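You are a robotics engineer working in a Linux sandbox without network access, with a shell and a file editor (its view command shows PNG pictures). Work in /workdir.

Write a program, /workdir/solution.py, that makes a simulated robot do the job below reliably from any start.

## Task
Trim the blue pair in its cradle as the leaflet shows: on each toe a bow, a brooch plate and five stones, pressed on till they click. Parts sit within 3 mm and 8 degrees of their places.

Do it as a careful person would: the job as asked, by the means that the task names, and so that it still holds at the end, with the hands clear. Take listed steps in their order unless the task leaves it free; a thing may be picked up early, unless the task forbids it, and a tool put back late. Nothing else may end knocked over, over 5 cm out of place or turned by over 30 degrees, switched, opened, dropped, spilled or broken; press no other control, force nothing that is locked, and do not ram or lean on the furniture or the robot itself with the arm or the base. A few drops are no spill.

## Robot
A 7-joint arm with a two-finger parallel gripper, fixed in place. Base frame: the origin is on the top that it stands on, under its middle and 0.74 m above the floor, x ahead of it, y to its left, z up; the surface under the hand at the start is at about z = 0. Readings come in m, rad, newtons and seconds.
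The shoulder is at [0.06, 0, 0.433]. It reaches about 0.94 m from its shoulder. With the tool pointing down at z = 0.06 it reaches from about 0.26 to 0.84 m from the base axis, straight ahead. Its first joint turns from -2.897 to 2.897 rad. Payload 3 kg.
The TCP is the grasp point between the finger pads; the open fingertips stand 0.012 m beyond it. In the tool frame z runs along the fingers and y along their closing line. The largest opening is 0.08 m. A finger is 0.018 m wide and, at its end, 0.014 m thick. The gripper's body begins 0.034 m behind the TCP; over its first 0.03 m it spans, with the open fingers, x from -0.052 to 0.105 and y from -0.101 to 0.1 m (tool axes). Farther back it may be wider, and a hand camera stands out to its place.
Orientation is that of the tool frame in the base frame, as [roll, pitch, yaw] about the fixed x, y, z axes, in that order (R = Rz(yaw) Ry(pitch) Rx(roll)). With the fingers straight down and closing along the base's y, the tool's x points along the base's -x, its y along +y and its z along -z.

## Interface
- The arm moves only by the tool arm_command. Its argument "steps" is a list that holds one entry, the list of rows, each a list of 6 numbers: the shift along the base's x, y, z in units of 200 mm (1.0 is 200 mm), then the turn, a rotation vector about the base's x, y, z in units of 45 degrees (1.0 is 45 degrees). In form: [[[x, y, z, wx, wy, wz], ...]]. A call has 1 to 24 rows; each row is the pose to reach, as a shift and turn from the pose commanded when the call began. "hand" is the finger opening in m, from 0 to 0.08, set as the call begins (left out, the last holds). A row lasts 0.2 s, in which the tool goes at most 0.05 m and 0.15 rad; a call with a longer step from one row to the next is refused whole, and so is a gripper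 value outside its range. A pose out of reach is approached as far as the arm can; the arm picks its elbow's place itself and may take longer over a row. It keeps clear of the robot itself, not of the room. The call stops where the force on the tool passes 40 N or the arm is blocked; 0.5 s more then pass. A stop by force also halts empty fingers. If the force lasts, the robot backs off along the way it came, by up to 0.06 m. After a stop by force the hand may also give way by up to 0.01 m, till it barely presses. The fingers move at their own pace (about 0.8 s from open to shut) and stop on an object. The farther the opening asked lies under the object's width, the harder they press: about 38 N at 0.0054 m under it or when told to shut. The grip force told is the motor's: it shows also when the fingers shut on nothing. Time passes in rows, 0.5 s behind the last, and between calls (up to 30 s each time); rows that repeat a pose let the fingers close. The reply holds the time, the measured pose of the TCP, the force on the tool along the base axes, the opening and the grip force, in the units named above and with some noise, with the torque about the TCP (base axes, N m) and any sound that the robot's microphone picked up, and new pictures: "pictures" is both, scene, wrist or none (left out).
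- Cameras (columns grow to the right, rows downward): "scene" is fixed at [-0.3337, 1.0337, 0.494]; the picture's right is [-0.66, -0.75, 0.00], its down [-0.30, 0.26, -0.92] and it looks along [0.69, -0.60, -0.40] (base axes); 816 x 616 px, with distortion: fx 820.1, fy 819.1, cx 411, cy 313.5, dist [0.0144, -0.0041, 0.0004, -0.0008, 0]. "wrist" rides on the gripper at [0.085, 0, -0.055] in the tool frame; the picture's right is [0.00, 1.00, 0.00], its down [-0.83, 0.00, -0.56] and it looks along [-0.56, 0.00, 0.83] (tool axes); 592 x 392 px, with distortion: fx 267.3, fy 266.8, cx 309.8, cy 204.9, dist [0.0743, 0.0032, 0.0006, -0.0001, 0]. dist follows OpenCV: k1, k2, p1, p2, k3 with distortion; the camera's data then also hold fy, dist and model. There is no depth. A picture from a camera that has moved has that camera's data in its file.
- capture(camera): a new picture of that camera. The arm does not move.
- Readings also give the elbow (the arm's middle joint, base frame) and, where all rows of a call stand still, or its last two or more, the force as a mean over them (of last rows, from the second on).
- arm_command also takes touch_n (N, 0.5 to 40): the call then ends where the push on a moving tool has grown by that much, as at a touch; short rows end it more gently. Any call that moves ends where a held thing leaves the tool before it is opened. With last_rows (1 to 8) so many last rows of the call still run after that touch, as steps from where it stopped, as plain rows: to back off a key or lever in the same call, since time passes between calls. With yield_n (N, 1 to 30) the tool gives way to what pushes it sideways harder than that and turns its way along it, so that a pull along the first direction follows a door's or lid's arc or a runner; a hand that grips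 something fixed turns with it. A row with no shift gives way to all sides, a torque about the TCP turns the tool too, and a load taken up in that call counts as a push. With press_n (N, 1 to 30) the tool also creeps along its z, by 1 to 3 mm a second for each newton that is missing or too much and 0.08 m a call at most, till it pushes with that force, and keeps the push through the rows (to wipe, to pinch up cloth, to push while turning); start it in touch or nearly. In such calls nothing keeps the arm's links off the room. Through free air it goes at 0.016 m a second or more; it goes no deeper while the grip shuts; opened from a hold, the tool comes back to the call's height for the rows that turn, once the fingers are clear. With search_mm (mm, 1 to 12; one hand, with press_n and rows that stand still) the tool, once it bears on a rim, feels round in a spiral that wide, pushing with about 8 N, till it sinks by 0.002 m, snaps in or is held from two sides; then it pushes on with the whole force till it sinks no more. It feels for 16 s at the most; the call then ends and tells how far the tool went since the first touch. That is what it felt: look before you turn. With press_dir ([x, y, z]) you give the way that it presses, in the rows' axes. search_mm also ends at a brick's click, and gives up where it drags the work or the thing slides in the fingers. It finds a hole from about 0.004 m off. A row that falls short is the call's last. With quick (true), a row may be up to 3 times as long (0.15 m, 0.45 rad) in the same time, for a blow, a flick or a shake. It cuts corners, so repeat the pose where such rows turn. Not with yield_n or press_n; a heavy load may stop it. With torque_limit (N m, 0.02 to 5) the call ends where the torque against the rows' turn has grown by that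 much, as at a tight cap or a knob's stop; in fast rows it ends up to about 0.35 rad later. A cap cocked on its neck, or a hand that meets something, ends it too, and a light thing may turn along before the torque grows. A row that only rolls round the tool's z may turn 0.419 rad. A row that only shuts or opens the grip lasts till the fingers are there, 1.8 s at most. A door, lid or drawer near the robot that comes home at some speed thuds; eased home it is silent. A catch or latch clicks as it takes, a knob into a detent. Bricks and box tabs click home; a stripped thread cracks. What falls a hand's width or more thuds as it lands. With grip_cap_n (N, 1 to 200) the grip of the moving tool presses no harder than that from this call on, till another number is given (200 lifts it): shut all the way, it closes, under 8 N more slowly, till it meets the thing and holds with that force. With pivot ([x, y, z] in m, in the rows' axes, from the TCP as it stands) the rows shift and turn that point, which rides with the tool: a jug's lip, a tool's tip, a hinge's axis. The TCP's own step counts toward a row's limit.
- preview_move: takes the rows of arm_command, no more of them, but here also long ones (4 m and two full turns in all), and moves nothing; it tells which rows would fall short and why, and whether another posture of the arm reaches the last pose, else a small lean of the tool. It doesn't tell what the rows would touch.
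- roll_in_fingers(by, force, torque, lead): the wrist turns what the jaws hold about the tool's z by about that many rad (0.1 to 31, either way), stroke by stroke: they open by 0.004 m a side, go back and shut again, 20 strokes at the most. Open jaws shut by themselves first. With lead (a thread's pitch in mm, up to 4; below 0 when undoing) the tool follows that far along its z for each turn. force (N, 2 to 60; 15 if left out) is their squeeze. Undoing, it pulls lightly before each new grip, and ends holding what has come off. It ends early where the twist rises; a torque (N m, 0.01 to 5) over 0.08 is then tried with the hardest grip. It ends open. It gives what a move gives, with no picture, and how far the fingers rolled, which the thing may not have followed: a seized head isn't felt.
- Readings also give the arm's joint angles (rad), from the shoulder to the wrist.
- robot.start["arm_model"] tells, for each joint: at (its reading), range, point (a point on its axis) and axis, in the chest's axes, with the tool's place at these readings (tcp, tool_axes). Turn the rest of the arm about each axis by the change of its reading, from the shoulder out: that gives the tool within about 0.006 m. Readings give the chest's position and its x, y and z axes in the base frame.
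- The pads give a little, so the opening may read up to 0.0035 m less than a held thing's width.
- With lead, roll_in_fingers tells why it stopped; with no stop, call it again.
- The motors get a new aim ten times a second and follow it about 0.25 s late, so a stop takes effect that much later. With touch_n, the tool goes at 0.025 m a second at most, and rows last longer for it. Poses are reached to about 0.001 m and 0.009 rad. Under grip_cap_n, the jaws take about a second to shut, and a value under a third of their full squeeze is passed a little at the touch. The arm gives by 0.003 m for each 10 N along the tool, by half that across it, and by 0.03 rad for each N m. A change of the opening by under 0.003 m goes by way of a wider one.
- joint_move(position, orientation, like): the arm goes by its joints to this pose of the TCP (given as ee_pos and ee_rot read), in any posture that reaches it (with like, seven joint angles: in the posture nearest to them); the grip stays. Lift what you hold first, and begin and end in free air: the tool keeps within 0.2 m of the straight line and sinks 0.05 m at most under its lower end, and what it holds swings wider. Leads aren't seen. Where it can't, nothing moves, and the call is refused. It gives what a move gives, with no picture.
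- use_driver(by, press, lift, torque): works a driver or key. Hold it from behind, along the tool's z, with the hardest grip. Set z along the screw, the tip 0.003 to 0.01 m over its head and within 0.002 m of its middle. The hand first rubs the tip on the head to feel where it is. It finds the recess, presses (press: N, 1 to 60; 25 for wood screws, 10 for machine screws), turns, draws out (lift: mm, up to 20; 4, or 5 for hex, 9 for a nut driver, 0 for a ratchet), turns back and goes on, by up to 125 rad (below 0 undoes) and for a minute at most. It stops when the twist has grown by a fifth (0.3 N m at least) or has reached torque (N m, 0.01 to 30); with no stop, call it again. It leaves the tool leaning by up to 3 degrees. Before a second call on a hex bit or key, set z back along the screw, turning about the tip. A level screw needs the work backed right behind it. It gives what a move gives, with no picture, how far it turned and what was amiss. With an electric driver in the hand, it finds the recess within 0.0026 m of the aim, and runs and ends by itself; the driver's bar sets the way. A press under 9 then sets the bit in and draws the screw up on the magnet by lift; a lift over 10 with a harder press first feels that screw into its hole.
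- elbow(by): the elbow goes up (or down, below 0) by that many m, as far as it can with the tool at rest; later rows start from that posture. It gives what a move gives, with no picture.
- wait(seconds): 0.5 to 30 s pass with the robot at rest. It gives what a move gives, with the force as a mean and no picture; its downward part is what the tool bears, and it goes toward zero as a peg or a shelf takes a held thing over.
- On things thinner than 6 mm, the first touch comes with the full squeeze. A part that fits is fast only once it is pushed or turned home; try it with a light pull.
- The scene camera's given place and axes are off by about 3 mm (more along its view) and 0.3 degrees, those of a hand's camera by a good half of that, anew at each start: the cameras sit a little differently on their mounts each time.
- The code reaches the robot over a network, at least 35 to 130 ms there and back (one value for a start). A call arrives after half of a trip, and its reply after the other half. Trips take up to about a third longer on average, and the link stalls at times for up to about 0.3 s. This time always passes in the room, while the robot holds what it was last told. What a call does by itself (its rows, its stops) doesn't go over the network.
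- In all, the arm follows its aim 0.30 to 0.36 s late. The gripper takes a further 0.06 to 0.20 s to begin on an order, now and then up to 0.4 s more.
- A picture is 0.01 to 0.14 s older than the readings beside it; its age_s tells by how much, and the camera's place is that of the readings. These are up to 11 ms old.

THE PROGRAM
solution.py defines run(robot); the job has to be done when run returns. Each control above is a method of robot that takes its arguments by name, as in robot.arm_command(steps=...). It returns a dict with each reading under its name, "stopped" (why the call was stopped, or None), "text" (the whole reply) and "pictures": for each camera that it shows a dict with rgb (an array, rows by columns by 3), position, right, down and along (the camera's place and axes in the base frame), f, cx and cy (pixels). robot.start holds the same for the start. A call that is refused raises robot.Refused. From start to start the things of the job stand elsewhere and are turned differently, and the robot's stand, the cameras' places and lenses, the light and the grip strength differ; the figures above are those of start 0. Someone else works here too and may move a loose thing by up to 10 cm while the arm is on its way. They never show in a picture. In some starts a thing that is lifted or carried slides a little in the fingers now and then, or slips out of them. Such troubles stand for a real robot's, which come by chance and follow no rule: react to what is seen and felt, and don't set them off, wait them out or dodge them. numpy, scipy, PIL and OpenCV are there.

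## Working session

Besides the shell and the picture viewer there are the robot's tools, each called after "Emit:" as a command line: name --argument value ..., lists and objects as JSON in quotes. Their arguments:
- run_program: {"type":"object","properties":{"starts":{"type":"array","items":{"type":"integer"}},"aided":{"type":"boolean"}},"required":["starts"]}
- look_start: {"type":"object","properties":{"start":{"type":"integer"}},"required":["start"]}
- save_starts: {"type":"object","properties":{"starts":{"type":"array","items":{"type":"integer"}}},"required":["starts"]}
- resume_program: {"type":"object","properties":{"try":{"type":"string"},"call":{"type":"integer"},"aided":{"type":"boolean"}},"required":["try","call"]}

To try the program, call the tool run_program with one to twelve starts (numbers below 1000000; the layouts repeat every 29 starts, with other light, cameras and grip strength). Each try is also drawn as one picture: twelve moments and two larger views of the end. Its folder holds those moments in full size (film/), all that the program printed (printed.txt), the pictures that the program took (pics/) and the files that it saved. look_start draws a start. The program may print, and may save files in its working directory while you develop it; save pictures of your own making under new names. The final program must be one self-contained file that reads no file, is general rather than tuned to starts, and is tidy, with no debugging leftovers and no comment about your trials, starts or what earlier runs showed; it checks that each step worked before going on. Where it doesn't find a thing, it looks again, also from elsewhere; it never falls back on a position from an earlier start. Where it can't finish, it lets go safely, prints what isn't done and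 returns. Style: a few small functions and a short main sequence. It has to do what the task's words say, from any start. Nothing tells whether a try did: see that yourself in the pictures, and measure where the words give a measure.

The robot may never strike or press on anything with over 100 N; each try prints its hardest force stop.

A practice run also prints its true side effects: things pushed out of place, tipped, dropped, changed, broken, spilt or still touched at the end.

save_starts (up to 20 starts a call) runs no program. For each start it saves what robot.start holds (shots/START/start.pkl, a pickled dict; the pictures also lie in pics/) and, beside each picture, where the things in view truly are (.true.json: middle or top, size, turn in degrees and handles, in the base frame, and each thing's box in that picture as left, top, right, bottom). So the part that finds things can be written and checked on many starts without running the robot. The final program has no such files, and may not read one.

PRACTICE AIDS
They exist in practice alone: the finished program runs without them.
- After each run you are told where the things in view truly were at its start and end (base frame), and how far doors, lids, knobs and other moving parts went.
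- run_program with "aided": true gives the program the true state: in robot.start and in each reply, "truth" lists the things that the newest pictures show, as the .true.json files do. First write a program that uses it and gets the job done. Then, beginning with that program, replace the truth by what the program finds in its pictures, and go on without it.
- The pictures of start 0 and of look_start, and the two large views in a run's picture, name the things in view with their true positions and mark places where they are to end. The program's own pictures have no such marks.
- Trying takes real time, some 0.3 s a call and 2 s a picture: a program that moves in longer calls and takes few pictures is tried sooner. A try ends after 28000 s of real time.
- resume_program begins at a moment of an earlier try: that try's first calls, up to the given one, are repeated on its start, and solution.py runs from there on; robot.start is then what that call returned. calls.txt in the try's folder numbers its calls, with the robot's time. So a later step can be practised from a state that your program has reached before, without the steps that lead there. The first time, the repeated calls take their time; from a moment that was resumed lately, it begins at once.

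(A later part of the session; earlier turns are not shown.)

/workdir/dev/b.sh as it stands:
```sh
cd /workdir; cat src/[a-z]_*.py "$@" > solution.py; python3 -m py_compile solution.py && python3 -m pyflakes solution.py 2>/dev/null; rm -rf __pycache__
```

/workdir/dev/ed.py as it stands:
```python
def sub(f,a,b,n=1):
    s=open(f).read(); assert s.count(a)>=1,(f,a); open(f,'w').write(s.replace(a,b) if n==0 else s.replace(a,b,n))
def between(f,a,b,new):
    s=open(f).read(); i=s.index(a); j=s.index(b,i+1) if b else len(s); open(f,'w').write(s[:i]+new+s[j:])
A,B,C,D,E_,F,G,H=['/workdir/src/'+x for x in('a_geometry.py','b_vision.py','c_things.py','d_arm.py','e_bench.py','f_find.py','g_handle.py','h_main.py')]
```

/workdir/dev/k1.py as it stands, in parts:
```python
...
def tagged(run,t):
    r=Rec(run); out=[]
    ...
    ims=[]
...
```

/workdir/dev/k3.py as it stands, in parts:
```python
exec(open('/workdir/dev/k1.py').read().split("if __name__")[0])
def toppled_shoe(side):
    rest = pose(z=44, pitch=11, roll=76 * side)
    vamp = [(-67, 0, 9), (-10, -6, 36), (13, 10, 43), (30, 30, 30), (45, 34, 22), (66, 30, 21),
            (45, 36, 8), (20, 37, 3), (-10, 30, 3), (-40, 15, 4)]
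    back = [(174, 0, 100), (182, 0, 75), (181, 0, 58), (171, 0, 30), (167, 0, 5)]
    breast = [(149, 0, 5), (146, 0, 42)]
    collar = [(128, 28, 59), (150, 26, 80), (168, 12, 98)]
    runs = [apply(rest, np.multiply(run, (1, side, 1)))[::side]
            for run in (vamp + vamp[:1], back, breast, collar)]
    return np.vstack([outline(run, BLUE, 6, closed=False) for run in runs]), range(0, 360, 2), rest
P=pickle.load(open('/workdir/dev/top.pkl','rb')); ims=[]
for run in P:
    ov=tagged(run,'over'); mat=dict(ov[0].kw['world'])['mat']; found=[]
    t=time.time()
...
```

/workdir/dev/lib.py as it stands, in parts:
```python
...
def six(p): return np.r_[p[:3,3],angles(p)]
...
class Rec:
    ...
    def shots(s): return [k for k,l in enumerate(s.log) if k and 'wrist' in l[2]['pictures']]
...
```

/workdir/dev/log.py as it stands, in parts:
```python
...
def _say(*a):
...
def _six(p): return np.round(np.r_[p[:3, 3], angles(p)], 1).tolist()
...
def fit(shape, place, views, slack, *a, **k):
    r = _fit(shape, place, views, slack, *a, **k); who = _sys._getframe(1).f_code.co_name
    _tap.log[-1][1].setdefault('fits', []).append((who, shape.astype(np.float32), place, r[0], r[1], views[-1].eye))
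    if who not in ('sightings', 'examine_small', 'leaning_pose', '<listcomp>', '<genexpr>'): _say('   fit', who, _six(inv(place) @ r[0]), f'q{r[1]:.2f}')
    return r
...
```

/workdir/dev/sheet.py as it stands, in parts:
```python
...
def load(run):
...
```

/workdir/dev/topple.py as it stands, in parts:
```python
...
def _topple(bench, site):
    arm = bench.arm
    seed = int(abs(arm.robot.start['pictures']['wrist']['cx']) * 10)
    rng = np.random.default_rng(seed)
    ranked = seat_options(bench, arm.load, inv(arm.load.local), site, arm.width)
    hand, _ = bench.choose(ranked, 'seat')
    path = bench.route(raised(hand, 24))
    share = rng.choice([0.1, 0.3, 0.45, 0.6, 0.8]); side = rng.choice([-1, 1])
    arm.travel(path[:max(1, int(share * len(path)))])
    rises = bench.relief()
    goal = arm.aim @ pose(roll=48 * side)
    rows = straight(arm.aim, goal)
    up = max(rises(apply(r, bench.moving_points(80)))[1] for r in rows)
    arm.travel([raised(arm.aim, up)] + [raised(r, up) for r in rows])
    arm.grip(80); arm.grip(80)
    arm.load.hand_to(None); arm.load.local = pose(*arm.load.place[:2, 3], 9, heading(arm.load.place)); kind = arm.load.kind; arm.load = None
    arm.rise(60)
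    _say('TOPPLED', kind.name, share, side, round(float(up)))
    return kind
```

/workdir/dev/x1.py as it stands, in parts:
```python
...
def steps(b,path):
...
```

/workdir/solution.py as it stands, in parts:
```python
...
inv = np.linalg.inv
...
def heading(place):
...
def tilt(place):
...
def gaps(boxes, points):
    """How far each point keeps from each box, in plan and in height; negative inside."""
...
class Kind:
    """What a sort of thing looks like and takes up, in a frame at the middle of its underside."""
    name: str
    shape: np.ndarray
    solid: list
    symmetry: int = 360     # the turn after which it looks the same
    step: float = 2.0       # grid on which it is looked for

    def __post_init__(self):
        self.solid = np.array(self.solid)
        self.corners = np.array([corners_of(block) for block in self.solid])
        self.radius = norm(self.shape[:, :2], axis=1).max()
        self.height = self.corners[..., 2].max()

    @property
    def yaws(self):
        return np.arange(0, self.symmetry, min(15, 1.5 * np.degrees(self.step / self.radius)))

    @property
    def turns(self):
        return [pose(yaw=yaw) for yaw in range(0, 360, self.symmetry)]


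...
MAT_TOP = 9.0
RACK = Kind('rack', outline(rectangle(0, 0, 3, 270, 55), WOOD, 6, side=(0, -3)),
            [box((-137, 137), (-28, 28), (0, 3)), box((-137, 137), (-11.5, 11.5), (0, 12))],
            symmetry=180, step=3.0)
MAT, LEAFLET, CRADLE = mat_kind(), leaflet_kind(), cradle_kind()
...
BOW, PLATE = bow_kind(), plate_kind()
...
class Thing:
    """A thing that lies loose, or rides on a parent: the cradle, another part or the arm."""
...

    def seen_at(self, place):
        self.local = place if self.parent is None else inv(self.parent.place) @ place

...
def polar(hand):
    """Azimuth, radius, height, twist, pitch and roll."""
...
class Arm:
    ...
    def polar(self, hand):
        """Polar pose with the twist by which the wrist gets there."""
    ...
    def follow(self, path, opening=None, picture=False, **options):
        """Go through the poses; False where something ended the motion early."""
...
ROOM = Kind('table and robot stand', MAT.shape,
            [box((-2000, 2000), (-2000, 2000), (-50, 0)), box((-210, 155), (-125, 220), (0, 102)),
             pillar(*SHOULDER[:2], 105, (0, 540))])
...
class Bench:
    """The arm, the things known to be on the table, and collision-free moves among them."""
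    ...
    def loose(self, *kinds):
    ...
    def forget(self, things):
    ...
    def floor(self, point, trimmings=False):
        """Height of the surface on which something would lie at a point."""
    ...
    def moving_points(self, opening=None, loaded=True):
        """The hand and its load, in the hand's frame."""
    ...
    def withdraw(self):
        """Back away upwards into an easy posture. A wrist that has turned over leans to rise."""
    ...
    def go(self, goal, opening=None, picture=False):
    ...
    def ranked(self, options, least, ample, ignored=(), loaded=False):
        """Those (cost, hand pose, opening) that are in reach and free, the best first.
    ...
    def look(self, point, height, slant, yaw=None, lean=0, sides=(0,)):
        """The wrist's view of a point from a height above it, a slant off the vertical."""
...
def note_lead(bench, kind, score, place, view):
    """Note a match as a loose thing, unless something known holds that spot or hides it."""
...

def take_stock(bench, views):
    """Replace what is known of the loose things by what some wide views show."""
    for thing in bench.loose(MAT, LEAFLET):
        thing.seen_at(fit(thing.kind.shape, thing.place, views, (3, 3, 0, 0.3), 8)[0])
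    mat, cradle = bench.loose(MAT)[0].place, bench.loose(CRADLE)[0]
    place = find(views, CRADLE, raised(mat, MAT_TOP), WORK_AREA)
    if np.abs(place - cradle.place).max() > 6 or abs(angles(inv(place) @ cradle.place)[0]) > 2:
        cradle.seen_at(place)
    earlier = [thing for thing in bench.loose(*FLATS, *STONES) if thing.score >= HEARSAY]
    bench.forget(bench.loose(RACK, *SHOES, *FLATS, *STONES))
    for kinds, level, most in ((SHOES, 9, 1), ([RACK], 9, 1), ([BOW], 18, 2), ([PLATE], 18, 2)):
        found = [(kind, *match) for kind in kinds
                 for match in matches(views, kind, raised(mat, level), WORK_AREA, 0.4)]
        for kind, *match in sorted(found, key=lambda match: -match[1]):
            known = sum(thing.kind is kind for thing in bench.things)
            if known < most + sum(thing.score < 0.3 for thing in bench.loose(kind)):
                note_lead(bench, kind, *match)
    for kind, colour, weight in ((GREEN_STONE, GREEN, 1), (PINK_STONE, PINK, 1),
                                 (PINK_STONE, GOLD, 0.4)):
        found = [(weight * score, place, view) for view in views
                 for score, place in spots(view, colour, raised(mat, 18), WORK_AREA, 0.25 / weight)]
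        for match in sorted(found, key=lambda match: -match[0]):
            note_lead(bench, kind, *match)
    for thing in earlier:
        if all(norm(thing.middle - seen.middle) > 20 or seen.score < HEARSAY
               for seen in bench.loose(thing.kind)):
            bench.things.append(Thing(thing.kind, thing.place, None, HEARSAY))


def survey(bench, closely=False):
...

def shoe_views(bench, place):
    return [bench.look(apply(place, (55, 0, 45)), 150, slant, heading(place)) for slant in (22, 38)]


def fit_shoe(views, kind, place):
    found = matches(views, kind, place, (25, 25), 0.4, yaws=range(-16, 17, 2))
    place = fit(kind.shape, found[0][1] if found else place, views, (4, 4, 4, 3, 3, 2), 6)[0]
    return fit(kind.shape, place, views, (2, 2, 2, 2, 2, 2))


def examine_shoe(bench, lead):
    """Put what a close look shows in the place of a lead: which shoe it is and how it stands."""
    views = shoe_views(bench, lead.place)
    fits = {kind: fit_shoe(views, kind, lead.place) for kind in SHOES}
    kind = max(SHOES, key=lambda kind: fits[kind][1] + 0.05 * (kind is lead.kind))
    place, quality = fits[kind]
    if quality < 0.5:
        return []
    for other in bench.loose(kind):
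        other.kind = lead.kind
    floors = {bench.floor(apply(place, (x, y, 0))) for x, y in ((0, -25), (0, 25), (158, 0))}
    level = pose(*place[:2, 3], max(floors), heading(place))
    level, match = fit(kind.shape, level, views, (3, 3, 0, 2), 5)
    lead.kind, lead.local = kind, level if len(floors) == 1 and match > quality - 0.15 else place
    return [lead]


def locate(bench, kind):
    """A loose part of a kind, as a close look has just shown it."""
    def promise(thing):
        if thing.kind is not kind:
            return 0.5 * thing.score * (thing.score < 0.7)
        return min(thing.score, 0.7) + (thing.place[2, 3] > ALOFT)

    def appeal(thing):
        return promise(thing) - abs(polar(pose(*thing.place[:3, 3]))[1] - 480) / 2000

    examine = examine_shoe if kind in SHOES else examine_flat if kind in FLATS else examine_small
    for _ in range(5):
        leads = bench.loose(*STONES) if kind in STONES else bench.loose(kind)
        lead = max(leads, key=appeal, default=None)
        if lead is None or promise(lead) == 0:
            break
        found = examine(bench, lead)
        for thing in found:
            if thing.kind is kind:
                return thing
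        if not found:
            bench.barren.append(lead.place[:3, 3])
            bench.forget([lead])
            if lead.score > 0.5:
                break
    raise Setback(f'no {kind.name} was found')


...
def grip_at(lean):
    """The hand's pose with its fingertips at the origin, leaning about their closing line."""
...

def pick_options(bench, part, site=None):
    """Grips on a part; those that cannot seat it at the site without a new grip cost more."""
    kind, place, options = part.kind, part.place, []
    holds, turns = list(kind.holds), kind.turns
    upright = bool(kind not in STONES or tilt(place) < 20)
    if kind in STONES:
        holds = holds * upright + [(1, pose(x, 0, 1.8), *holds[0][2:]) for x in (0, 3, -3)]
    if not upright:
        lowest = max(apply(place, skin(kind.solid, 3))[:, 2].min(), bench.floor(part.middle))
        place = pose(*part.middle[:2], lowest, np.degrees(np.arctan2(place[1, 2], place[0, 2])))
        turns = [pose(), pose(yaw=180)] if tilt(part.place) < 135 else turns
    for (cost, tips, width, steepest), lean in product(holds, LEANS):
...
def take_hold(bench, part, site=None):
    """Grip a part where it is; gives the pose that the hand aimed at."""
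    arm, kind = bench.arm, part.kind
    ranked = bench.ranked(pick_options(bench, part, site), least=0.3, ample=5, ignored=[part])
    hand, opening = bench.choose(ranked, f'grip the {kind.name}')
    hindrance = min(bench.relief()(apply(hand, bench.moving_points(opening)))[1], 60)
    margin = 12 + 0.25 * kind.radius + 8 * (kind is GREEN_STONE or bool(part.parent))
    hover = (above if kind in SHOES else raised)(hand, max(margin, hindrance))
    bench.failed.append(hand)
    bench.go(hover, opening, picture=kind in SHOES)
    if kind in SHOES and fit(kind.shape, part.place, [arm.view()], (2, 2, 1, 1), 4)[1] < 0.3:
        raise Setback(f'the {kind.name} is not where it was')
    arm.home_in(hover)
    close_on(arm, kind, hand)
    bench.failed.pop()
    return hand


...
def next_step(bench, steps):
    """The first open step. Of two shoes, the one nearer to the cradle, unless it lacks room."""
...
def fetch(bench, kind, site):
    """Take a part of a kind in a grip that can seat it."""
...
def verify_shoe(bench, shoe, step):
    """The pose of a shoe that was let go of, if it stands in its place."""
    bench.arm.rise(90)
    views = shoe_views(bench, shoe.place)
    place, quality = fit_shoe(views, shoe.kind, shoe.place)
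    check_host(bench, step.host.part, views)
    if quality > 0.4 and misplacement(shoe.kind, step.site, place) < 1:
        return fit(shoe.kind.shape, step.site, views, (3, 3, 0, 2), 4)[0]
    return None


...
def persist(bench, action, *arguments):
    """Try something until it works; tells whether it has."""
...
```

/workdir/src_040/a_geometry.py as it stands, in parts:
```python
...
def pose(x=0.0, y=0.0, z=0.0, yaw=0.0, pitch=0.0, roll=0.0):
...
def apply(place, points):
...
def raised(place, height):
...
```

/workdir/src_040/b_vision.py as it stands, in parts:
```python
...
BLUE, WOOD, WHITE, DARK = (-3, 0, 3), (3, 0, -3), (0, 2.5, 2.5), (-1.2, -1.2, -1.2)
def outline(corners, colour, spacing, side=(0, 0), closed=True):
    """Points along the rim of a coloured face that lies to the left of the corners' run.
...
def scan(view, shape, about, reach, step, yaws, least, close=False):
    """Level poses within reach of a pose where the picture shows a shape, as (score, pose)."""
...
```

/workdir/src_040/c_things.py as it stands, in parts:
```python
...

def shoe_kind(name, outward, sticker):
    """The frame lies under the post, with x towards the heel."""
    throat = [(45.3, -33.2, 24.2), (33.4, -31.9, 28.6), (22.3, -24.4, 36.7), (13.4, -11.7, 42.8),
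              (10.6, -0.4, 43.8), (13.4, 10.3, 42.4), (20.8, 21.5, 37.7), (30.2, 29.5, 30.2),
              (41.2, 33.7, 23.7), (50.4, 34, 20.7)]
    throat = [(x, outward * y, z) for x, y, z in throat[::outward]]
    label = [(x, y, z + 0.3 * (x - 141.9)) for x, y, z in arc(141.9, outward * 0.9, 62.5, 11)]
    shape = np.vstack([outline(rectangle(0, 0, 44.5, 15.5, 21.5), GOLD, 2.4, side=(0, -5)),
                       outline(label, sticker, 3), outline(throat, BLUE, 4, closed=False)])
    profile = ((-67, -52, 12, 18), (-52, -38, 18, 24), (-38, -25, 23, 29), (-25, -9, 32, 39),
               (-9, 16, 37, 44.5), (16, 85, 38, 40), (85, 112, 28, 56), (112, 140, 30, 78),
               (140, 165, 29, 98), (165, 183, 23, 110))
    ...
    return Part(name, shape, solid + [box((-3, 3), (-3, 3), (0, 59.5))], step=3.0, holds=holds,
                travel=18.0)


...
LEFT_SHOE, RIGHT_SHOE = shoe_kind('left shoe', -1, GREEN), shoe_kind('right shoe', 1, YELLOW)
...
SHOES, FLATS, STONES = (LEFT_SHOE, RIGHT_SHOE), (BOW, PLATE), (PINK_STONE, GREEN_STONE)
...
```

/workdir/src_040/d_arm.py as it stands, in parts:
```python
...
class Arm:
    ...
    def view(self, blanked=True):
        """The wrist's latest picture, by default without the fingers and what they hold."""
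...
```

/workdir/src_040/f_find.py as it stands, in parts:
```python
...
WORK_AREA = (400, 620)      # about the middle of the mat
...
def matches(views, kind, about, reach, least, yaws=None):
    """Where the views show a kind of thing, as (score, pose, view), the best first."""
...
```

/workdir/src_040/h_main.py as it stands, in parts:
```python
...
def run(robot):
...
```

View /workdir/v/k3.png

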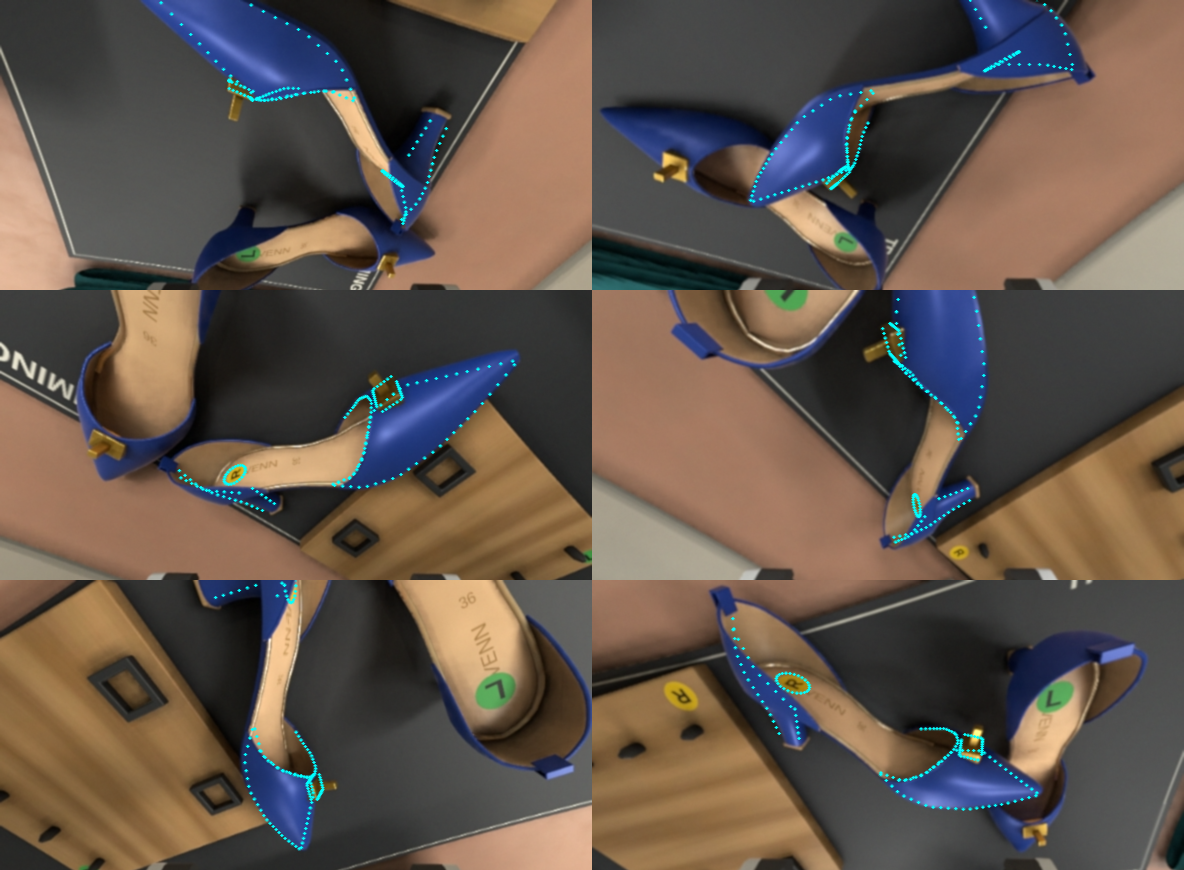

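```bash
cd /workdir && python3 - <<'E'
exec(open('dev/ed.py').read())
sub(C,'''def shoe_kind(name, outward, sticker):''','''def toppled_shoe(side):
    """The blue profile of a shoe that lies with one side up, its yaws and its pose of rest."""
    rest = pose(z=44.5, pitch=11.4, roll=76.3 * side)
    vamp = [(-69, 0, 9), (-10, -6, 37), (13, 10, 43), (30, 30, 30), (45, 34, 22), (62, 31, 19),
            (45, 36, 7), (20, 37, 2), (-10, 30, 2), (-40, 15, 3), (-69, 0, 7)]
    back = [(175, 0, 100), (180, 0, 75), (178, 0, 58), (168, 0, 30), (164, 0, 5)]
    breast, collar = [(146, 0, 5), (143, 0, 42)], [(128, 28, 59), (150, 26, 80), (168, 12, 98)]
    runs = [apply(rest, np.multiply(run, (1, side, 1))) for run in (vamp, back, breast, collar)]
    shape = np.vstack([outline(run[::side], BLUE, 6, closed=False) for run in runs])
    return shape, range(0, 360, 2), rest


def shoe_kind(name, outward, sticker):''')
sub(C,'''                travel=18.0)''','''                travel=18.0, fallen=[toppled_shoe(1), toppled_shoe(-1)])''')
E
cat > dev/k4.py <<'E'
exec(open('/workdir/dev/k1.py').read().split("if __name__")[0])
import re, multiprocessing as mp
def job(run):
    try:
        r=Rec(run); L=[l for l in open(f'/workdir/runs/{run}/out.txt') if 'take_stock' in l and 'SETBACK' not in l][-1]
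        k=int(L[1:].split()[0]); m=re.search(r'mat \[(-?\d+), (-?\d+), -?\d+\] (-?\d+)',L); mat=pose(int(m[1]),int(m[2]),0,int(m[3]))
        vs=tagged(run,'over') if run[:3]=='041' else [r.view(j) for j in r.shots() if j<=k][-2:]
        f=sorted([round(float(s),2) for sh,y,_ in RIGHT_SHOE.fallen for v in vs for s,p in scan(v,sh,raised(mat,9),WORK_AREA,3,y,0.3)])[::-1][:2]
        u=[[(round(float(s),2),*p[:2,3].round().tolist()) for s,p,_ in matches(vs,kind,raised(mat,9),WORK_AREA,0.3)[:4]] for kind in SHOES] if run in('041_start443','041_start437') else ''
        return run[:3]+'_'+run[9:],f,u
    except Exception as e: return run,str(e)[:30]
runs=['041_start443','041_start437']+[p.split('/')[-2] for p in sorted(glob.glob('/workdir/runs/03[2478]*/tap.pkl'))]
with mp.Pool(4) as P: print(*P.map(job,runs))
E
python3 dev/k4.py; grep -h take_stock runs/03[0-8]*/out.txt | grep -o "\(left \|right\) \[[^]]*\] -\?[0-9]* s[0-9.]*" | grep -o "s[0-9.]*$" | sort | uniq -c | tr '\n' ' ' | tr -s ' '
```

```text
('041_443', [0.82, 0.74], [[(0.9, 499.0, -148.0), (0.85, 502.0, -148.0), (0.47, 496.0, 293.0), (0.47, 361.0, -163.0)], [(0.73, 499.0, -148.0), (0.66, 499.0, -145.0), (0.63, 361.0, -166.0), (0.61, 361.0, -166.0)]]) ('041_437', [0.89, 0.89], [[(0.8, 212.0, -229.0), (0.8, 212.0, -229.0), (0.45, 745.0, -62.0), (0.44, 738.0, -60.0)], [(0.64, 212.0, -229.0), (0.62, 212.0, -229.0), (0.61, 308.0, -287.0), (0.6, 308.0, -287.0)]]) ('032_291', [0.45, 0.44], '') ('032_293', [0.46, 0.45], '') ('032_297', [0.47, 0.46], '') ('032_299', [0.47, 0.47], '') ('032_301', [0.38, 0.36], '') ('032_305', [0.43, 0.43], '') ('032_306', [0.38, 0.37], '') ('032_307', [0.38, 0.38], '') ('032_311', [0.47, 0.46], '') ('032_312', [0.4, 0.4], '') ('032_313', [0.39, 0.38], '') ('034_319', [0.46, 0.45], '') ('034_321',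 [0.46, 0.45], '') ('034_323', [0.45, 0.44], '') ('034_324', [0.46, 0.45], '') ('034_334', [0.47, 0.47], '') ('034_345', [0.42, 0.42], '') ('037_116', [0.44, 0.44], '') ('037_128', [0.49, 0.48], '') ('037_134', [0.43, 0.42], '') ('037_140', [0.47, 0.46], '') ('037_169', [0.45, 0.45], '') ('037_409', [0.48, 0.47], '') ('038_143', [0.39, 0.38], '') ('038_157', [0.43, 0.4], '') ('038_167', [0.47, 0.46], '')
 1 s0.46 1 s0.47 1 s0.48 1 s0.55 1 s0.60 1 s0.62 1 s0.63 1 s0.66 1 s0.67 1 s0.68 4 s0.69 2 s0.70 1 s0.71 2 s0.75 2 s0.76 6 s0.77 3 s0.78 5 s0.79 3 s0.80 5 s0.81 17 s0.82 20 s0.83 14 s0.84 11 s0.85 20 s0.86 12 s0.87 31 s0.88 32 s0.89 33 s0.90 16 s0.91 13 s0.92 10 s0.93 14 s0.94 3 s0.95 6 s0.96 2 s0.97 
```

```bash
cd /workdir && python3 - <<'E'
exec(open('dev/ed.py').read())
sub(C,'''    def seen_at(self, place):''','''    @property
    def toppled(self):
        return self.kind in SHOES and bool(tilt(self.place) > 40)

    def seen_at(self, place):''')
sub(F,'''def take_stock(bench, views):''','''def note_matches(bench, views, kinds, level, most):
    """Note the best matches on a level, up to so many of each kind."""
    found = [(kind, *match) for kind in kinds
             for match in matches(views, kind, level, WORK_AREA, 0.4)]
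    for kind, *match in sorted(found, key=lambda match: -match[1]):
        known = sum(thing.kind is kind for thing in bench.things)
        if known < most + sum(thing.score < 0.3 for thing in bench.loose(kind)):
            note_lead(bench, kind, *match)


def note_toppled(bench, views, level):
    """See whether a shoe that was not clearly seen standing lies on its side."""
    def clarity(kind):
        return max((thing.score for thing in bench.things if thing.kind is kind), default=0)

    kind = min(SHOES, key=clarity)
    if clarity(kind) > 0.7:
        return
    found = [(score, place @ rest) for view, (shape, yaws, rest) in product(views, kind.fallen)
             for score, place in scan(view, shape, level, WORK_AREA, kind.step, yaws, 0.56)]
    for score, place in nlargest(1, found, key=itemgetter(0)):
        bench.forget(bench.loose(kind))
        bench.things.append(Thing(kind, place, None, score))


def take_stock(bench, views):''')
between(F,'''    for kinds, level, most in ((SHOES, 9, 1)''','''    for kind, colour, weight in''','''    note_matches(bench, views, SHOES, raised(mat, MAT_TOP), 1)
    note_toppled(bench, views, raised(mat, MAT_TOP))
    for kind, level, most in ((RACK, MAT_TOP, 1), (BOW, 18, 2), (PLATE, 18, 2)):
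        note_matches(bench, views, [kind], raised(mat, level), most)
''')
between(F,'def shoe_views(','def fit_shoe(','''def shoe_views(bench, shoe):
    """Two views into a shoe: over its toe or, if it has toppled, from its open side."""
    place = shoe.place
    yaw = np.degrees(np.arctan2(-place[1, 2], -place[0, 2])) if shoe.toppled else heading(place)
    return [bench.look(apply(place, (55, 0, 45)), 150, slant, yaw) for slant in (22, 38)]


''')
between(F,'def examine_shoe(','def locate(','''def fit_toppled(views, kind, place):
    """Like fit_shoe, for one that lies on its side, perhaps on top of something."""
    shape, _, rest = kind.fallen[int(place[2, 1] < 0)]
    levels = [level for view, rise in product(views, (0, 12, 24))
              for _, level in scan(view, shape, raised(place @ inv(rest), rise), (30, 30),
                                   kind.step, range(-10, 11, 2), 0.2)[:1]]
    seeds = [guess @ pose(55, 0, 45, yaw, roll=roll) @ pose(-55, 0, -45)
             for guess in [place] + [level @ rest for level in levels]
             for yaw, roll in product((-7, 0, 7), (-15, 0, 15))]
    rough = [fit(kind.shape, seed, views, (6, 6, 6, 5, 5, 8), 8) for seed in seeds]
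    return max((fit(kind.shape, guess, views, (3, 3, 3, 3, 3, 4))
                for guess, _ in nlargest(4, rough, key=itemgetter(1))), key=itemgetter(1))


def examine_shoe(bench, lead):
    """Put what a close look shows in the place of a lead: which shoe it is and how it stands."""
    views, fitter = shoe_views(bench, lead), fit_toppled if lead.toppled else fit_shoe
    fits = {kind: fitter(views, kind, lead.place) for kind in SHOES}
    kind = max(SHOES, key=lambda kind: fits[kind][1] + 0.05 * (kind is lead.kind))
    place, quality = fits[kind]
    if quality < 0.5:
        return []
    for other in bench.loose(kind):
        other.kind = lead.kind
    lead.kind, lead.local, lead.score = kind, place, 1.0
    floors = {bench.floor(apply(place, (x, y, 0))) for x, y in ((0, -25), (0, 25), (158, 0))}
    if len(floors) == 1 and not lead.toppled:
        level = pose(*place[:2, 3], max(floors), heading(place))
        level, match = fit(kind.shape, level, views, (3, 3, 0, 2), 5)
        lead.local = level if match > quality - 0.15 else place
    return [lead]


''')
sub(H,'shoe_views(bench, shoe.place)','shoe_views(bench, shoe)')
sub(G,'''def pick_options(bench, part, site=None):''','''def post_holds():
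    """Holds on a toppled shoe's post, so aslant that the hand can lean over and stand it up."""
    return [(10 * (lean < 0), pose(z=46, yaw=yaw) @ grip_at(lean) @ inv(grip_at(0)), 6, 0)
            for yaw, lean in product((90, -90), (38, 48, 58, -38, -48))]


def pick_options(bench, part, site=None):''')
sub(G,'''    holds, turns = list(kind.holds), kind.turns''','''    holds, turns = post_holds() if part.toppled else list(kind.holds), kind.turns''')
sub(G,'''    bench.failed.append(hand)
    bench.go(hover, opening, picture=kind in SHOES)
    if kind in SHOES and fit(''','''    in_sight = kind in SHOES and not part.toppled
    bench.failed.append(hand)
    bench.go(hover, opening, picture=in_sight)
    if in_sight and fit(''')
sub('dev/topple.py','roll=48 * side','roll=64 * side')
E
cat > dev/exp_top2.py <<'E'


# ---- dev: topple the first or second shoe, then do only the shoes
_set_down = set_down
def set_down(bench):
    bench.arm.follow([bench.arm.aim] * 3, picture=True); _tap.capture(camera='scene')
    _say('HELD w', bench.arm.width, 'F', bench.arm.force.tolist(), 'T', bench.arm.reply['wrist_torque'])
    _set_down(bench)
_let_go = let_go
def let_go(bench):
    if bench.arm.width < 10: _tap.capture(camera='scene'); _say('LETGO', _six(bench.arm.load.place), bench.arm.width)
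    _let_go(bench)
def trim(bench, steps):
    stage = steps[:2]
    if int(bench.arm.robot.start['pictures']['wrist']['cy'] * 10) % 2: persist(bench, do_step, stage)
    step = next_step(bench, stage)
    fetch(bench, step.kind, step.site)
    kind = _topple(bench, step.site)
    bench.withdraw(); survey(bench)
    _say('TRUTH', [t for t in bench.arm.reply['truth'] if kind.name in t['name']])
    globals()['ATTEMPTS'] = 3
    while any(step.part is None for step in stage):
        if not persist(bench, do_step, stage): return ['SHOES']
    return ['(only the shoes were to be done)']
E
sed -i "s/'leaning_pose', '<listcomp>'/'leaning_pose', 'fit_toppled', '<listcomp>'/" dev/log.py
sh dev/b.sh; python3 dev/lint.py; awk 'length>100' solution.py
cat > dev/k5.py <<'E'
exec(open('/workdir/dev/k1.py').read().split("if __name__")[0])
P=pickle.load(open('/workdir/dev/top.pkl','rb')); K={k.name:k for k in (ROOM,MAT,LEAFLET,CRADLE)}
for run in P:
    r=Rec(run); b=Bench(r); ov=tagged(run,'over'); b.things=[Thing(K[n],p) for n,p in ov[0].kw['world'] if n in K]
    t=time.time(); take_stock(b,ov); print(round(time.time()-t),[(s.kind.name,six(s.place),round(float(s.score),2)) for s in b.loose(*SHOES)])
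    s=[s for s in b.loose(*SHOES) if s.toppled][0]
    for k in SHOES:
        t=time.time(); p,q=fit_toppled(tagged(run,'close')[1:],k,s.place); print(k.name,six(inv(P[run])@p),round(q,2),round(time.time()-t,1))
    s.local=p
    for c,h,o in islice(b.ranked(pick_options(b,s),0.3,5,[s]),6): print(round(c),b.arm.polar(h),o, 'own', round(min(np.maximum(*gaps(s.kind.solid[:-1],apply(inv(p)@h,b.moving_points(o)))).min(),99),1))
E
python3 dev/k5.py; sh dev/b.sh dev/log.py dev/topple.py dev/exp_top2.py
```

```text
long scan 34
long pick_options 28
retire unused {'attempt'}
unused def __init__
unused def __post_init__
unused def __init__
unused def __init__
long route 33
undefined set()
blank runs 0 trailing 0 "se 'Both shoes are trimmed.')\n"
19 [('left shoe', array([ 500.6, -147.8,    9. , -177.9,    0. ,    0. ]), 0.9), ('right shoe', array([339.3,  26.9,  53.5, -10.2,  11.4,  76.3]), 0.83)]
left shoe [-1.9 -2.7  0.  -2.9  2.6 -3.5] 0.63 1.1
right shoe [-0.   0.1  0.  -0.   0.   0. ] 0.77 1.1
19 [  -6.2  279.6   70.5 -101.    27.8  -12.7] 21 own 1.5
21 [  -6.2  279.6   70.5 -101.    27.8  -12.7] 13 own 1.5
18 [('left shoe', array([ 211.7, -228.9,    9. ,  -47.1,    0. ,    0. ]), 0.79), ('right shoe', array([ 311.4, -239.5,   53.5,   21. ,   11.4,   76.3]), 0.89)]
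left shoe [-1.3 -0.1  0.9 -3.   1.6 -2.7] 0.43 1.0
right shoe [ 0.   0.2  0.1 -0.2  0.1 -0.2] 0.67 1.1
```

Emit:
run_program --starts '[441,428,410,434,443,437]' --aided true

```text
start 441: the program crashed; ended at 114 s after 58 calls; force stops 0; side effects: blue shoe l is still touched; picture: runs/042_start441/film.png
truly, at the start (base frame, m): shoe cradle middle [0.421, -0.11, 0.027], turned -135.0 degrees; blue left shoe middle [0.179, -0.342, 0.063], turned 45.0 degrees; blue right shoe middle [0.26, -0.261, 0.063], turned 45.0 degrees; white bow middle [0.573, 0.247, 0.024], turned -135.0 degrees; gold brooch plate middle [0.674, 0.146, 0.025], turned -135.0 degrees; white bow middle [0.621, 0.199, 0.024], turned -135.0 degrees; gold brooch plate middle [0.726, 0.094, 0.025], turned -135.0 degrees; pink stone middle [0.476, 0.032, 0.015], turned 60.0 degrees; pink stone middle [0.332, 0.1, 0.015], turned 174.0 degrees; pink stone middle [0.455, 0.064, 0.015], turned -52.0 degrees; pink stone middle [0.529, 0.182, 0.015], turned 130.0 degrees; green centre stone middle [0.457, 0.168, 0.018], turned -134.0 degrees; pink stone middle [0.808, 0.11, 0.015], turned -53.0 degrees; pink stone middle [0.588, -0.066, 0.015], turned 123.0 degrees; pink stone middle [0.378, 0.104, 0.015], turned 165.0 degrees; pink stone middle [0.427, 0.148, 0.015], turned 85.0 degrees
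truly, at the end (base frame, m): shoe cradle middle [0.421, -0.11, 0.027], turned -135.0 degrees; blue left shoe middle [0.244, -0.304, 0.063], turned 50.0 degrees; blue right shoe middle [0.459, -0.069, 0.081], turned 45.0 degrees; white bow middle [0.573, 0.247, 0.024], turned -135.0 degrees; gold brooch plate middle [0.674, 0.146, 0.025], turned -135.0 degrees; white bow middle [0.621, 0.199, 0.024], turned -135.0 degrees; gold brooch plate middle [0.726, 0.094, 0.025], turned -135.0 degrees; pink stone middle [0.476, 0.032, 0.015], turned 60.0 degrees; pink stone middle [0.332, 0.1, 0.015], turned 174.0 degrees; pink stone middle [0.455, 0.064, 0.015], turned -52.0 degrees; pink stone middle [0.529, 0.182, 0.015], turned 130.0 degrees; green centre stone middle [0.457, 0.168, 0.018], turned -134.0 degrees; pink stone middle [0.808, 0.11, 0.015], turned -53.0 degrees; pink stone middle [0.588, -0.066, 0.015], turned 123.0 degrees; pink stone middle [0.378, 0.104, 0.015], turned 165.0 degrees; pink stone middle [0.427, 0.148, 0.015], turned 85.0 degrees
cpu 30 calls 59
Traceback (most recent call last):
  File "solution.py", line 1921, in run
    try: _run(_tap)
         ~~~~^^^^^^
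  File "solution.py", line 1851, in run
    undone = trim(bench, steps)
  File "solution.py", line 1963, in trim
    kind = _topple(bench, step.site)
  File "solution.py", line 1935, in _topple
    arm.travel(path[:max(1, int(share * len(path)))])
    ~~~~~~~~~~^^^^^^^^^^^^^^^^^^^^^^^^^^^^^^^^^^^^^^^
  File "solution.py", line 699, in travel
    raise Setback(f"the arm was stopped: {self.reply['stopped'] or 'out of reach'}")
<run_path>.Setback: the arm was stopped: stopped in row 5: the held thing left the tool; the commanded pose is now the measured one

start 428: the program ran to its end; ended at 271 s after 141 calls; force stops 0; side effects: none; picture: runs/042_start428/film.png
truly, at the start (base frame, m): shoe cradle middle [0.375, 0.22, 0.027], turned -90.0 degrees; blue left shoe middle [0.368, -0.115, 0.063], turned 90.0 degrees; blue right shoe middle [0.368, 0.0, 0.063], turned 90.0 degrees; white bow middle [0.23, 0.58, 0.024], turned -90.0 degrees; gold brooch plate middle [0.373, 0.58, 0.025], turned -90.0 degrees; white bow middle [0.298, 0.58, 0.024], turned -90.0 degrees; gold brooch plate middle [0.447, 0.58, 0.025], turned -90.0 degrees; pink stone middle [0.157, 0.514, 0.015], turned 128.0 degrees; pink stone middle [0.456, 0.418, 0.015], turned 130.0 degrees; pink stone middle [0.428, 0.64, 0.015], turned 129.0 degrees; pink stone middle [0.516, 0.5, 0.015], turned -1.0 degrees; green centre stone middle [0.283, 0.067, 0.018], turned -15.0 degrees; pink stone middle [0.519, 0.369, 0.015], turned -27.0 degrees; pink stone middle [0.16, 0.415, 0.015], turned -179.0 degrees; pink stone middle [0.241, 0.657, 0.015], turned -131.0 degrees; pink stone middle [0.359, 0.426, 0.015], turned 64.0 degrees
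truly, at the end (base frame, m): shoe cradle middle [0.375, 0.22, 0.027], turned -90.0 degrees; blue left shoe middle [0.373, 0.164, 0.081], turned 90.0 degrees; blue right shoe middle [0.373, 0.275, 0.081], turned 90.0 degrees; white bow middle [0.23, 0.58, 0.024], turned -90.0 degrees; gold brooch plate middle [0.373, 0.58, 0.025], turned -90.0 degrees; white bow middle [0.298, 0.58, 0.024], turned -90.0 degrees; gold brooch plate middle [0.447, 0.58, 0.025], turned -90.0 degrees; pink stone middle [0.157, 0.514, 0.015], turned 128.0 degrees; pink stone middle [0.456, 0.418, 0.015], turned 130.0 degrees; pink stone middle [0.428, 0.64, 0.015], turned 129.0 degrees; pink stone middle [0.516, 0.5, 0.015], turned -1.0 degrees; green centre stone middle [0.283, 0.067, 0.018], turned -15.0 degrees; pink stone middle [0.519, 0.369, 0.015], turned -27.0 degrees; pink stone middle [0.16, 0.415, 0.015], turned -179.0 degrees; pink stone middle [0.241, 0.657, 0.015], turned -131.0 degrees; pink stone middle [0.359, 0.426, 0.015], turned 64.0 degrees
Not done: (only the shoes were to be done)
cpu 61 calls 142

start 410: the program ran to its end; ended at 245 s after 121 calls; force stops 0; side effects: none; picture: runs/042_start410/film.png
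truly, at the start (base frame, m): shoe cradle middle [0.202, -0.372, 0.027], turned -82.0 degrees; blue left shoe middle [-0.115, -0.368, 0.063], turned 0.0 degrees; blue right shoe middle [0.0, -0.368, 0.063], turned 0.0 degrees; white bow middle [0.58, -0.23, 0.024], turned -180.0 degrees; gold brooch plate middle [0.58, -0.373, 0.025], turned 180.0 degrees; white bow middle [0.58, -0.298, 0.024], turned -180.0 degrees; gold brooch plate middle [0.58, -0.447, 0.025], turned 180.0 degrees; pink stone middle [0.642, -0.519, 0.015], turned 88.0 degrees; pink stone middle [0.507, -0.216, 0.015], turned 44.0 degrees; pink stone middle [0.664, -0.483, 0.015], turned -147.0 degrees; pink stone middle [0.398, -0.337, 0.015], turned 92.0 degrees; green centre stone middle [0.646, -0.264, 0.018], turned -25.0 degrees; pink stone middle [0.165, -0.206, 0.015], turned 84.0 degrees; pink stone middle [0.427, -0.335, 0.015], turned -31.0 degrees; pink stone middle [0.367, -0.464, 0.015], turned -62.0 degrees; pink stone middle [0.525, -0.174, 0.015], turned -151.0 degrees
truly, at the end (base frame, m): shoe cradle middle [0.202, -0.372, 0.027], turned -82.0 degrees; blue left shoe middle [0.208, -0.426, 0.081], turned 98.0 degrees; blue right shoe middle [0.194, -0.317, 0.081], turned 97.0 degrees; white bow middle [0.58, -0.23, 0.024], turned -180.0 degrees; gold brooch plate middle [0.58, -0.373, 0.025], turned -180.0 degrees; white bow middle [0.58, -0.298, 0.024], turned -180.0 degrees; gold brooch plate middle [0.58, -0.447, 0.025], turned -180.0 degrees; pink stone middle [0.642, -0.519, 0.015], turned 88.0 degrees; pink stone middle [0.507, -0.216, 0.015], turned 44.0 degrees; pink stone middle [0.664, -0.483, 0.015], turned -147.0 degrees; pink stone middle [0.398, -0.337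, 0.015], turned 92.0 degrees; green centre stone middle [0.646, -0.264, 0.018], turned -25.0 degrees; pink stone middle [0.165, -0.206, 0.015], turned 84.0 degrees; pink stone middle [0.427, -0.335, 0.015], turned -31.0 degrees; pink stone middle [0.367, -0.464, 0.015], turned -62.0 degrees; pink stone middle [0.525, -0.174, 0.015], turned -151.0 degrees
Not done: (only the shoes were to be done)
cpu 57 calls 122

start 434: the program ran to its end; ended at 275 s after 135 calls; force stops 0; side effects: none; picture: runs/042_start434/film.png
truly, at the start (base frame, m): shoe cradle middle [0.562, 0.032, 0.027], turned -135.0 degrees; blue left shoe middle [0.349, -0.276, 0.063], turned 53.0 degrees; blue right shoe middle [0.395, -0.062, 0.063], turned 51.0 degrees; white bow middle [0.714, 0.389, 0.024], turned -135.0 degrees; gold brooch plate middle [0.815, 0.288, 0.025], turned -135.0 degrees; white bow middle [0.762, 0.341, 0.024], turned -135.0 degrees; gold brooch plate middle [0.868, 0.235, 0.025], turned -135.0 degrees; pink stone middle [0.409, 0.136, 0.015], turned 75.0 degrees; pink stone middle [0.651, 0.421, 0.015], turned -148.0 degrees; pink stone middle [0.762, 0.027, 0.015], turned 13.0 degrees; pink stone middle [0.788, 0.099, 0.015], turned -102.0 degrees; green centre stone middle [0.532, 0.384, 0.009], turned -128.0 degrees; pink stone middle [0.823, 0.153, 0.015], turned -123.0 degrees; pink stone middle [0.514, 0.265, 0.015], turned 35.0 degrees; pink stone middle [0.587, 0.267, 0.015], turned 39.0 degrees; pink stone middle [0.552, 0.273, 0.015], turned 134.0 degrees
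truly, at the end (base frame, m): shoe cradle middle [0.562, 0.032, 0.027], turned -135.0 degrees; blue left shoe middle [0.524, -0.008, 0.081], turned 46.0 degrees; blue right shoe middle [0.599, 0.072, 0.081], turned 45.0 degrees; white bow middle [0.714, 0.389, 0.024], turned -135.0 degrees; gold brooch plate middle [0.815, 0.288, 0.025], turned -135.0 degrees; white bow middle [0.762, 0.341, 0.024], turned -135.0 degrees; gold brooch plate middle [0.868, 0.235, 0.025], turned -135.0 degrees; pink stone middle [0.409, 0.136, 0.015], turned 75.0 degrees; pink stone middle [0.651, 0.421, 0.015], turned -148.0 degrees; pink stone middle [0.484, 0.194, 0.015], turned -2.0 degrees; pink stone middle [0.788, 0.099, 0.015], turned -102.0 degrees; green centre stone middle [0.532, 0.384, 0.009], turned -128.0 degrees; pink stone middle [0.823, 0.153, 0.015], turned -123.0 degrees; pink stone middle [0.514, 0.265, 0.015], turned 35.0 degrees; pink stone middle [0.587, 0.267, 0.015], turned 39.0 degrees; pink stone middle [0.552, 0.273, 0.015], turned 134.0 degrees
Not done: (only the shoes were to be done)
cpu 56 calls 136

start 443: the program crashed; ended at 164 s after 85 calls; force stops 0; side effects: blue shoe l is still touched; picture: runs/042_start443/film.png
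truly, at the start (base frame, m): shoe cradle middle [0.413, 0.186, 0.027], turned 179.0 degrees; blue left shoe middle [0.449, -0.15, 0.063], turned -88.0 degrees; blue right shoe middle [0.365, -0.037, 0.063], turned 95.0 degrees; white bow middle [0.23, 0.58, 0.024], turned -90.0 degrees; gold brooch plate middle [0.373, 0.58, 0.025], turned -90.0 degrees; white bow middle [0.298, 0.58, 0.024], turned -90.0 degrees; gold brooch plate middle [0.447, 0.58, 0.025], turned -90.0 degrees; pink stone middle [0.441, 0.419, 0.015], turned -51.0 degrees; pink stone middle [0.48, 0.441, 0.015], turned -17.0 degrees; pink stone middle [0.144, 0.456, 0.006], turned -44.0 degrees; pink stone middle [0.305, 0.639, 0.015], turned 7.0 degrees; green centre stone middle [0.206, 0.643, 0.018], turned -17.0 degrees; pink stone middle [0.199, 0.469, 0.015], turned 2.0 degrees; pink stone middle [0.311, 0.364, 0.015], turned 21.0 degrees; pink stone middle [0.228, 0.207, 0.015], turned 109.0 degrees; pink stone middle [0.23, 0.368, 0.015], turned -118.0 degrees
truly, at the end (base frame, m): shoe cradle middle [0.413, 0.186, 0.027], turned 179.0 degrees; blue left shoe middle [0.419, -0.09, 0.203], turned -164.0 degrees; blue right shoe middle [0.469, 0.186, 0.081], turned -2.0 degrees; white bow middle [0.23, 0.58, 0.024], turned -90.0 degrees; gold brooch plate middle [0.373, 0.58, 0.025], turned -90.0 degrees; white bow middle [0.298, 0.58, 0.024], turned -90.0 degrees; gold brooch plate middle [0.447, 0.58, 0.025], turned -90.0 degrees; pink stone middle [0.441, 0.419, 0.015], turned -51.0 degrees; pink stone middle [0.48, 0.441, 0.015], turned -18.0 degrees; pink stone middle [0.144, 0.456, 0.006], turned -44.0 degrees; pink stone middle [0.305, 0.639, 0.015], turned 7.0 degrees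; green centre stone middle [0.206, 0.643, 0.018], turned -17.0 degrees; pink stone middle [0.199, 0.469, 0.015], turned 2.0 degrees; pink stone middle [0.311, 0.364, 0.015], turned 21.0 degrees; pink stone middle [0.228, 0.207, 0.015], turned 108.0 degrees; pink stone middle [0.23, 0.368, 0.015], turned -118.0 degrees
cpu 34 calls 86
Traceback (most recent call last):
  File "solution.py", line 1921, in run
    try: _run(_tap)
         ~~~~^^^^^^
  File "solution.py", line 1851, in run
    undone = trim(bench, steps)
  File "solution.py", line 1963, in trim
    kind = _topple(bench, step.site)
  File "solution.py", line 1940, in _topple
    arm.travel([raised(arm.aim, up)] + [raised(r, up) for r in rows])
    ~~~~~~~~~~^^^^^^^^^^^^^^^^^^^^^^^^^^^^^^^^^^^^^^^^^^^^^^^^^^^^^^^
  File "solution.py", line 699, in travel
    raise Setback(f"the arm was stopped: {self.reply['stopped'] or 'out of reach'}")
<run_path>.Setback: the arm was stopped: out of reach

start 437: the program ran to its end; ended at 252 s after 122 calls; force stops 0; side effects: none; picture: runs/042_start437/film.png
truly, at the start (base frame, m): shoe cradle middle [0.513, -0.035, 0.027], turned 49.0 degrees; blue left shoe middle [0.25, -0.271, 0.063], turned 45.0 degrees; blue right shoe middle [0.331, -0.19, 0.063], turned 45.0 degrees; white bow middle [0.644, 0.318, 0.024], turned -135.0 degrees; gold brooch plate middle [0.745, 0.217, 0.025], turned -135.0 degrees; white bow middle [0.692, 0.27, 0.024], turned -135.0 degrees; gold brooch plate middle [0.797, 0.165, 0.025], turned -135.0 degrees; pink stone middle [0.73, 0.151, 0.015], turned -100.0 degrees; pink stone middle [0.566, 0.342, 0.015], turned -68.0 degrees; pink stone middle [0.716, 0.339, 0.015], turned 103.0 degrees; pink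 stone middle [0.652, 0.181, 0.015], turned 171.0 degrees; green centre stone middle [0.775, 0.086, 0.018], turned 108.0 degrees; pink stone middle [0.8, 0.242, 0.015], turned 4.0 degrees; pink stone middle [0.483, 0.283, 0.006], turned 63.0 degrees; pink stone middle [0.528, 0.196, 0.015], turned 169.0 degrees; pink stone middle [0.375, 0.095, 0.015], turned -86.0 degrees
truly, at the end (base frame, m): shoe cradle middle [0.513, -0.035, 0.027], turned 49.0 degrees; blue left shoe middle [0.551, 0.004, 0.081], turned -131.0 degrees; blue right shoe middle [0.478, -0.078, 0.081], turned -132.0 degrees; white bow middle [0.644, 0.318, 0.024], turned -135.0 degrees; gold brooch plate middle [0.745, 0.217, 0.025], turned -135.0 degrees; white bow middle [0.692, 0.27, 0.024], turned -135.0 degrees; gold brooch plate middle [0.797, 0.165, 0.025], turned -135.0 degrees; pink stone middle [0.73, 0.151, 0.015], turned -100.0 degrees; pink stone middle [0.566, 0.342, 0.015], turned -68.0 degrees; pink stone middle [0.716, 0.339, 0.015], turned 103.0 degrees; pink stone middle [0.652, 0.181, 0.015], turned 171.0 degrees; green centre stone middle [0.775, 0.086, 0.018], turned 108.0 degrees; pink stone middle [0.8, 0.242, 0.015], turned 4.0 degrees; pink stone middle [0.483, 0.283, 0.006], turned 63.0 degrees; pink stone middle [0.528, 0.196, 0.015], turned 169.0 degrees; pink stone middle [0.375, 0.095, 0.015], turned -86.0 degrees
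Not done: (only the shoes were to be done)
cpu 51 calls 123
```

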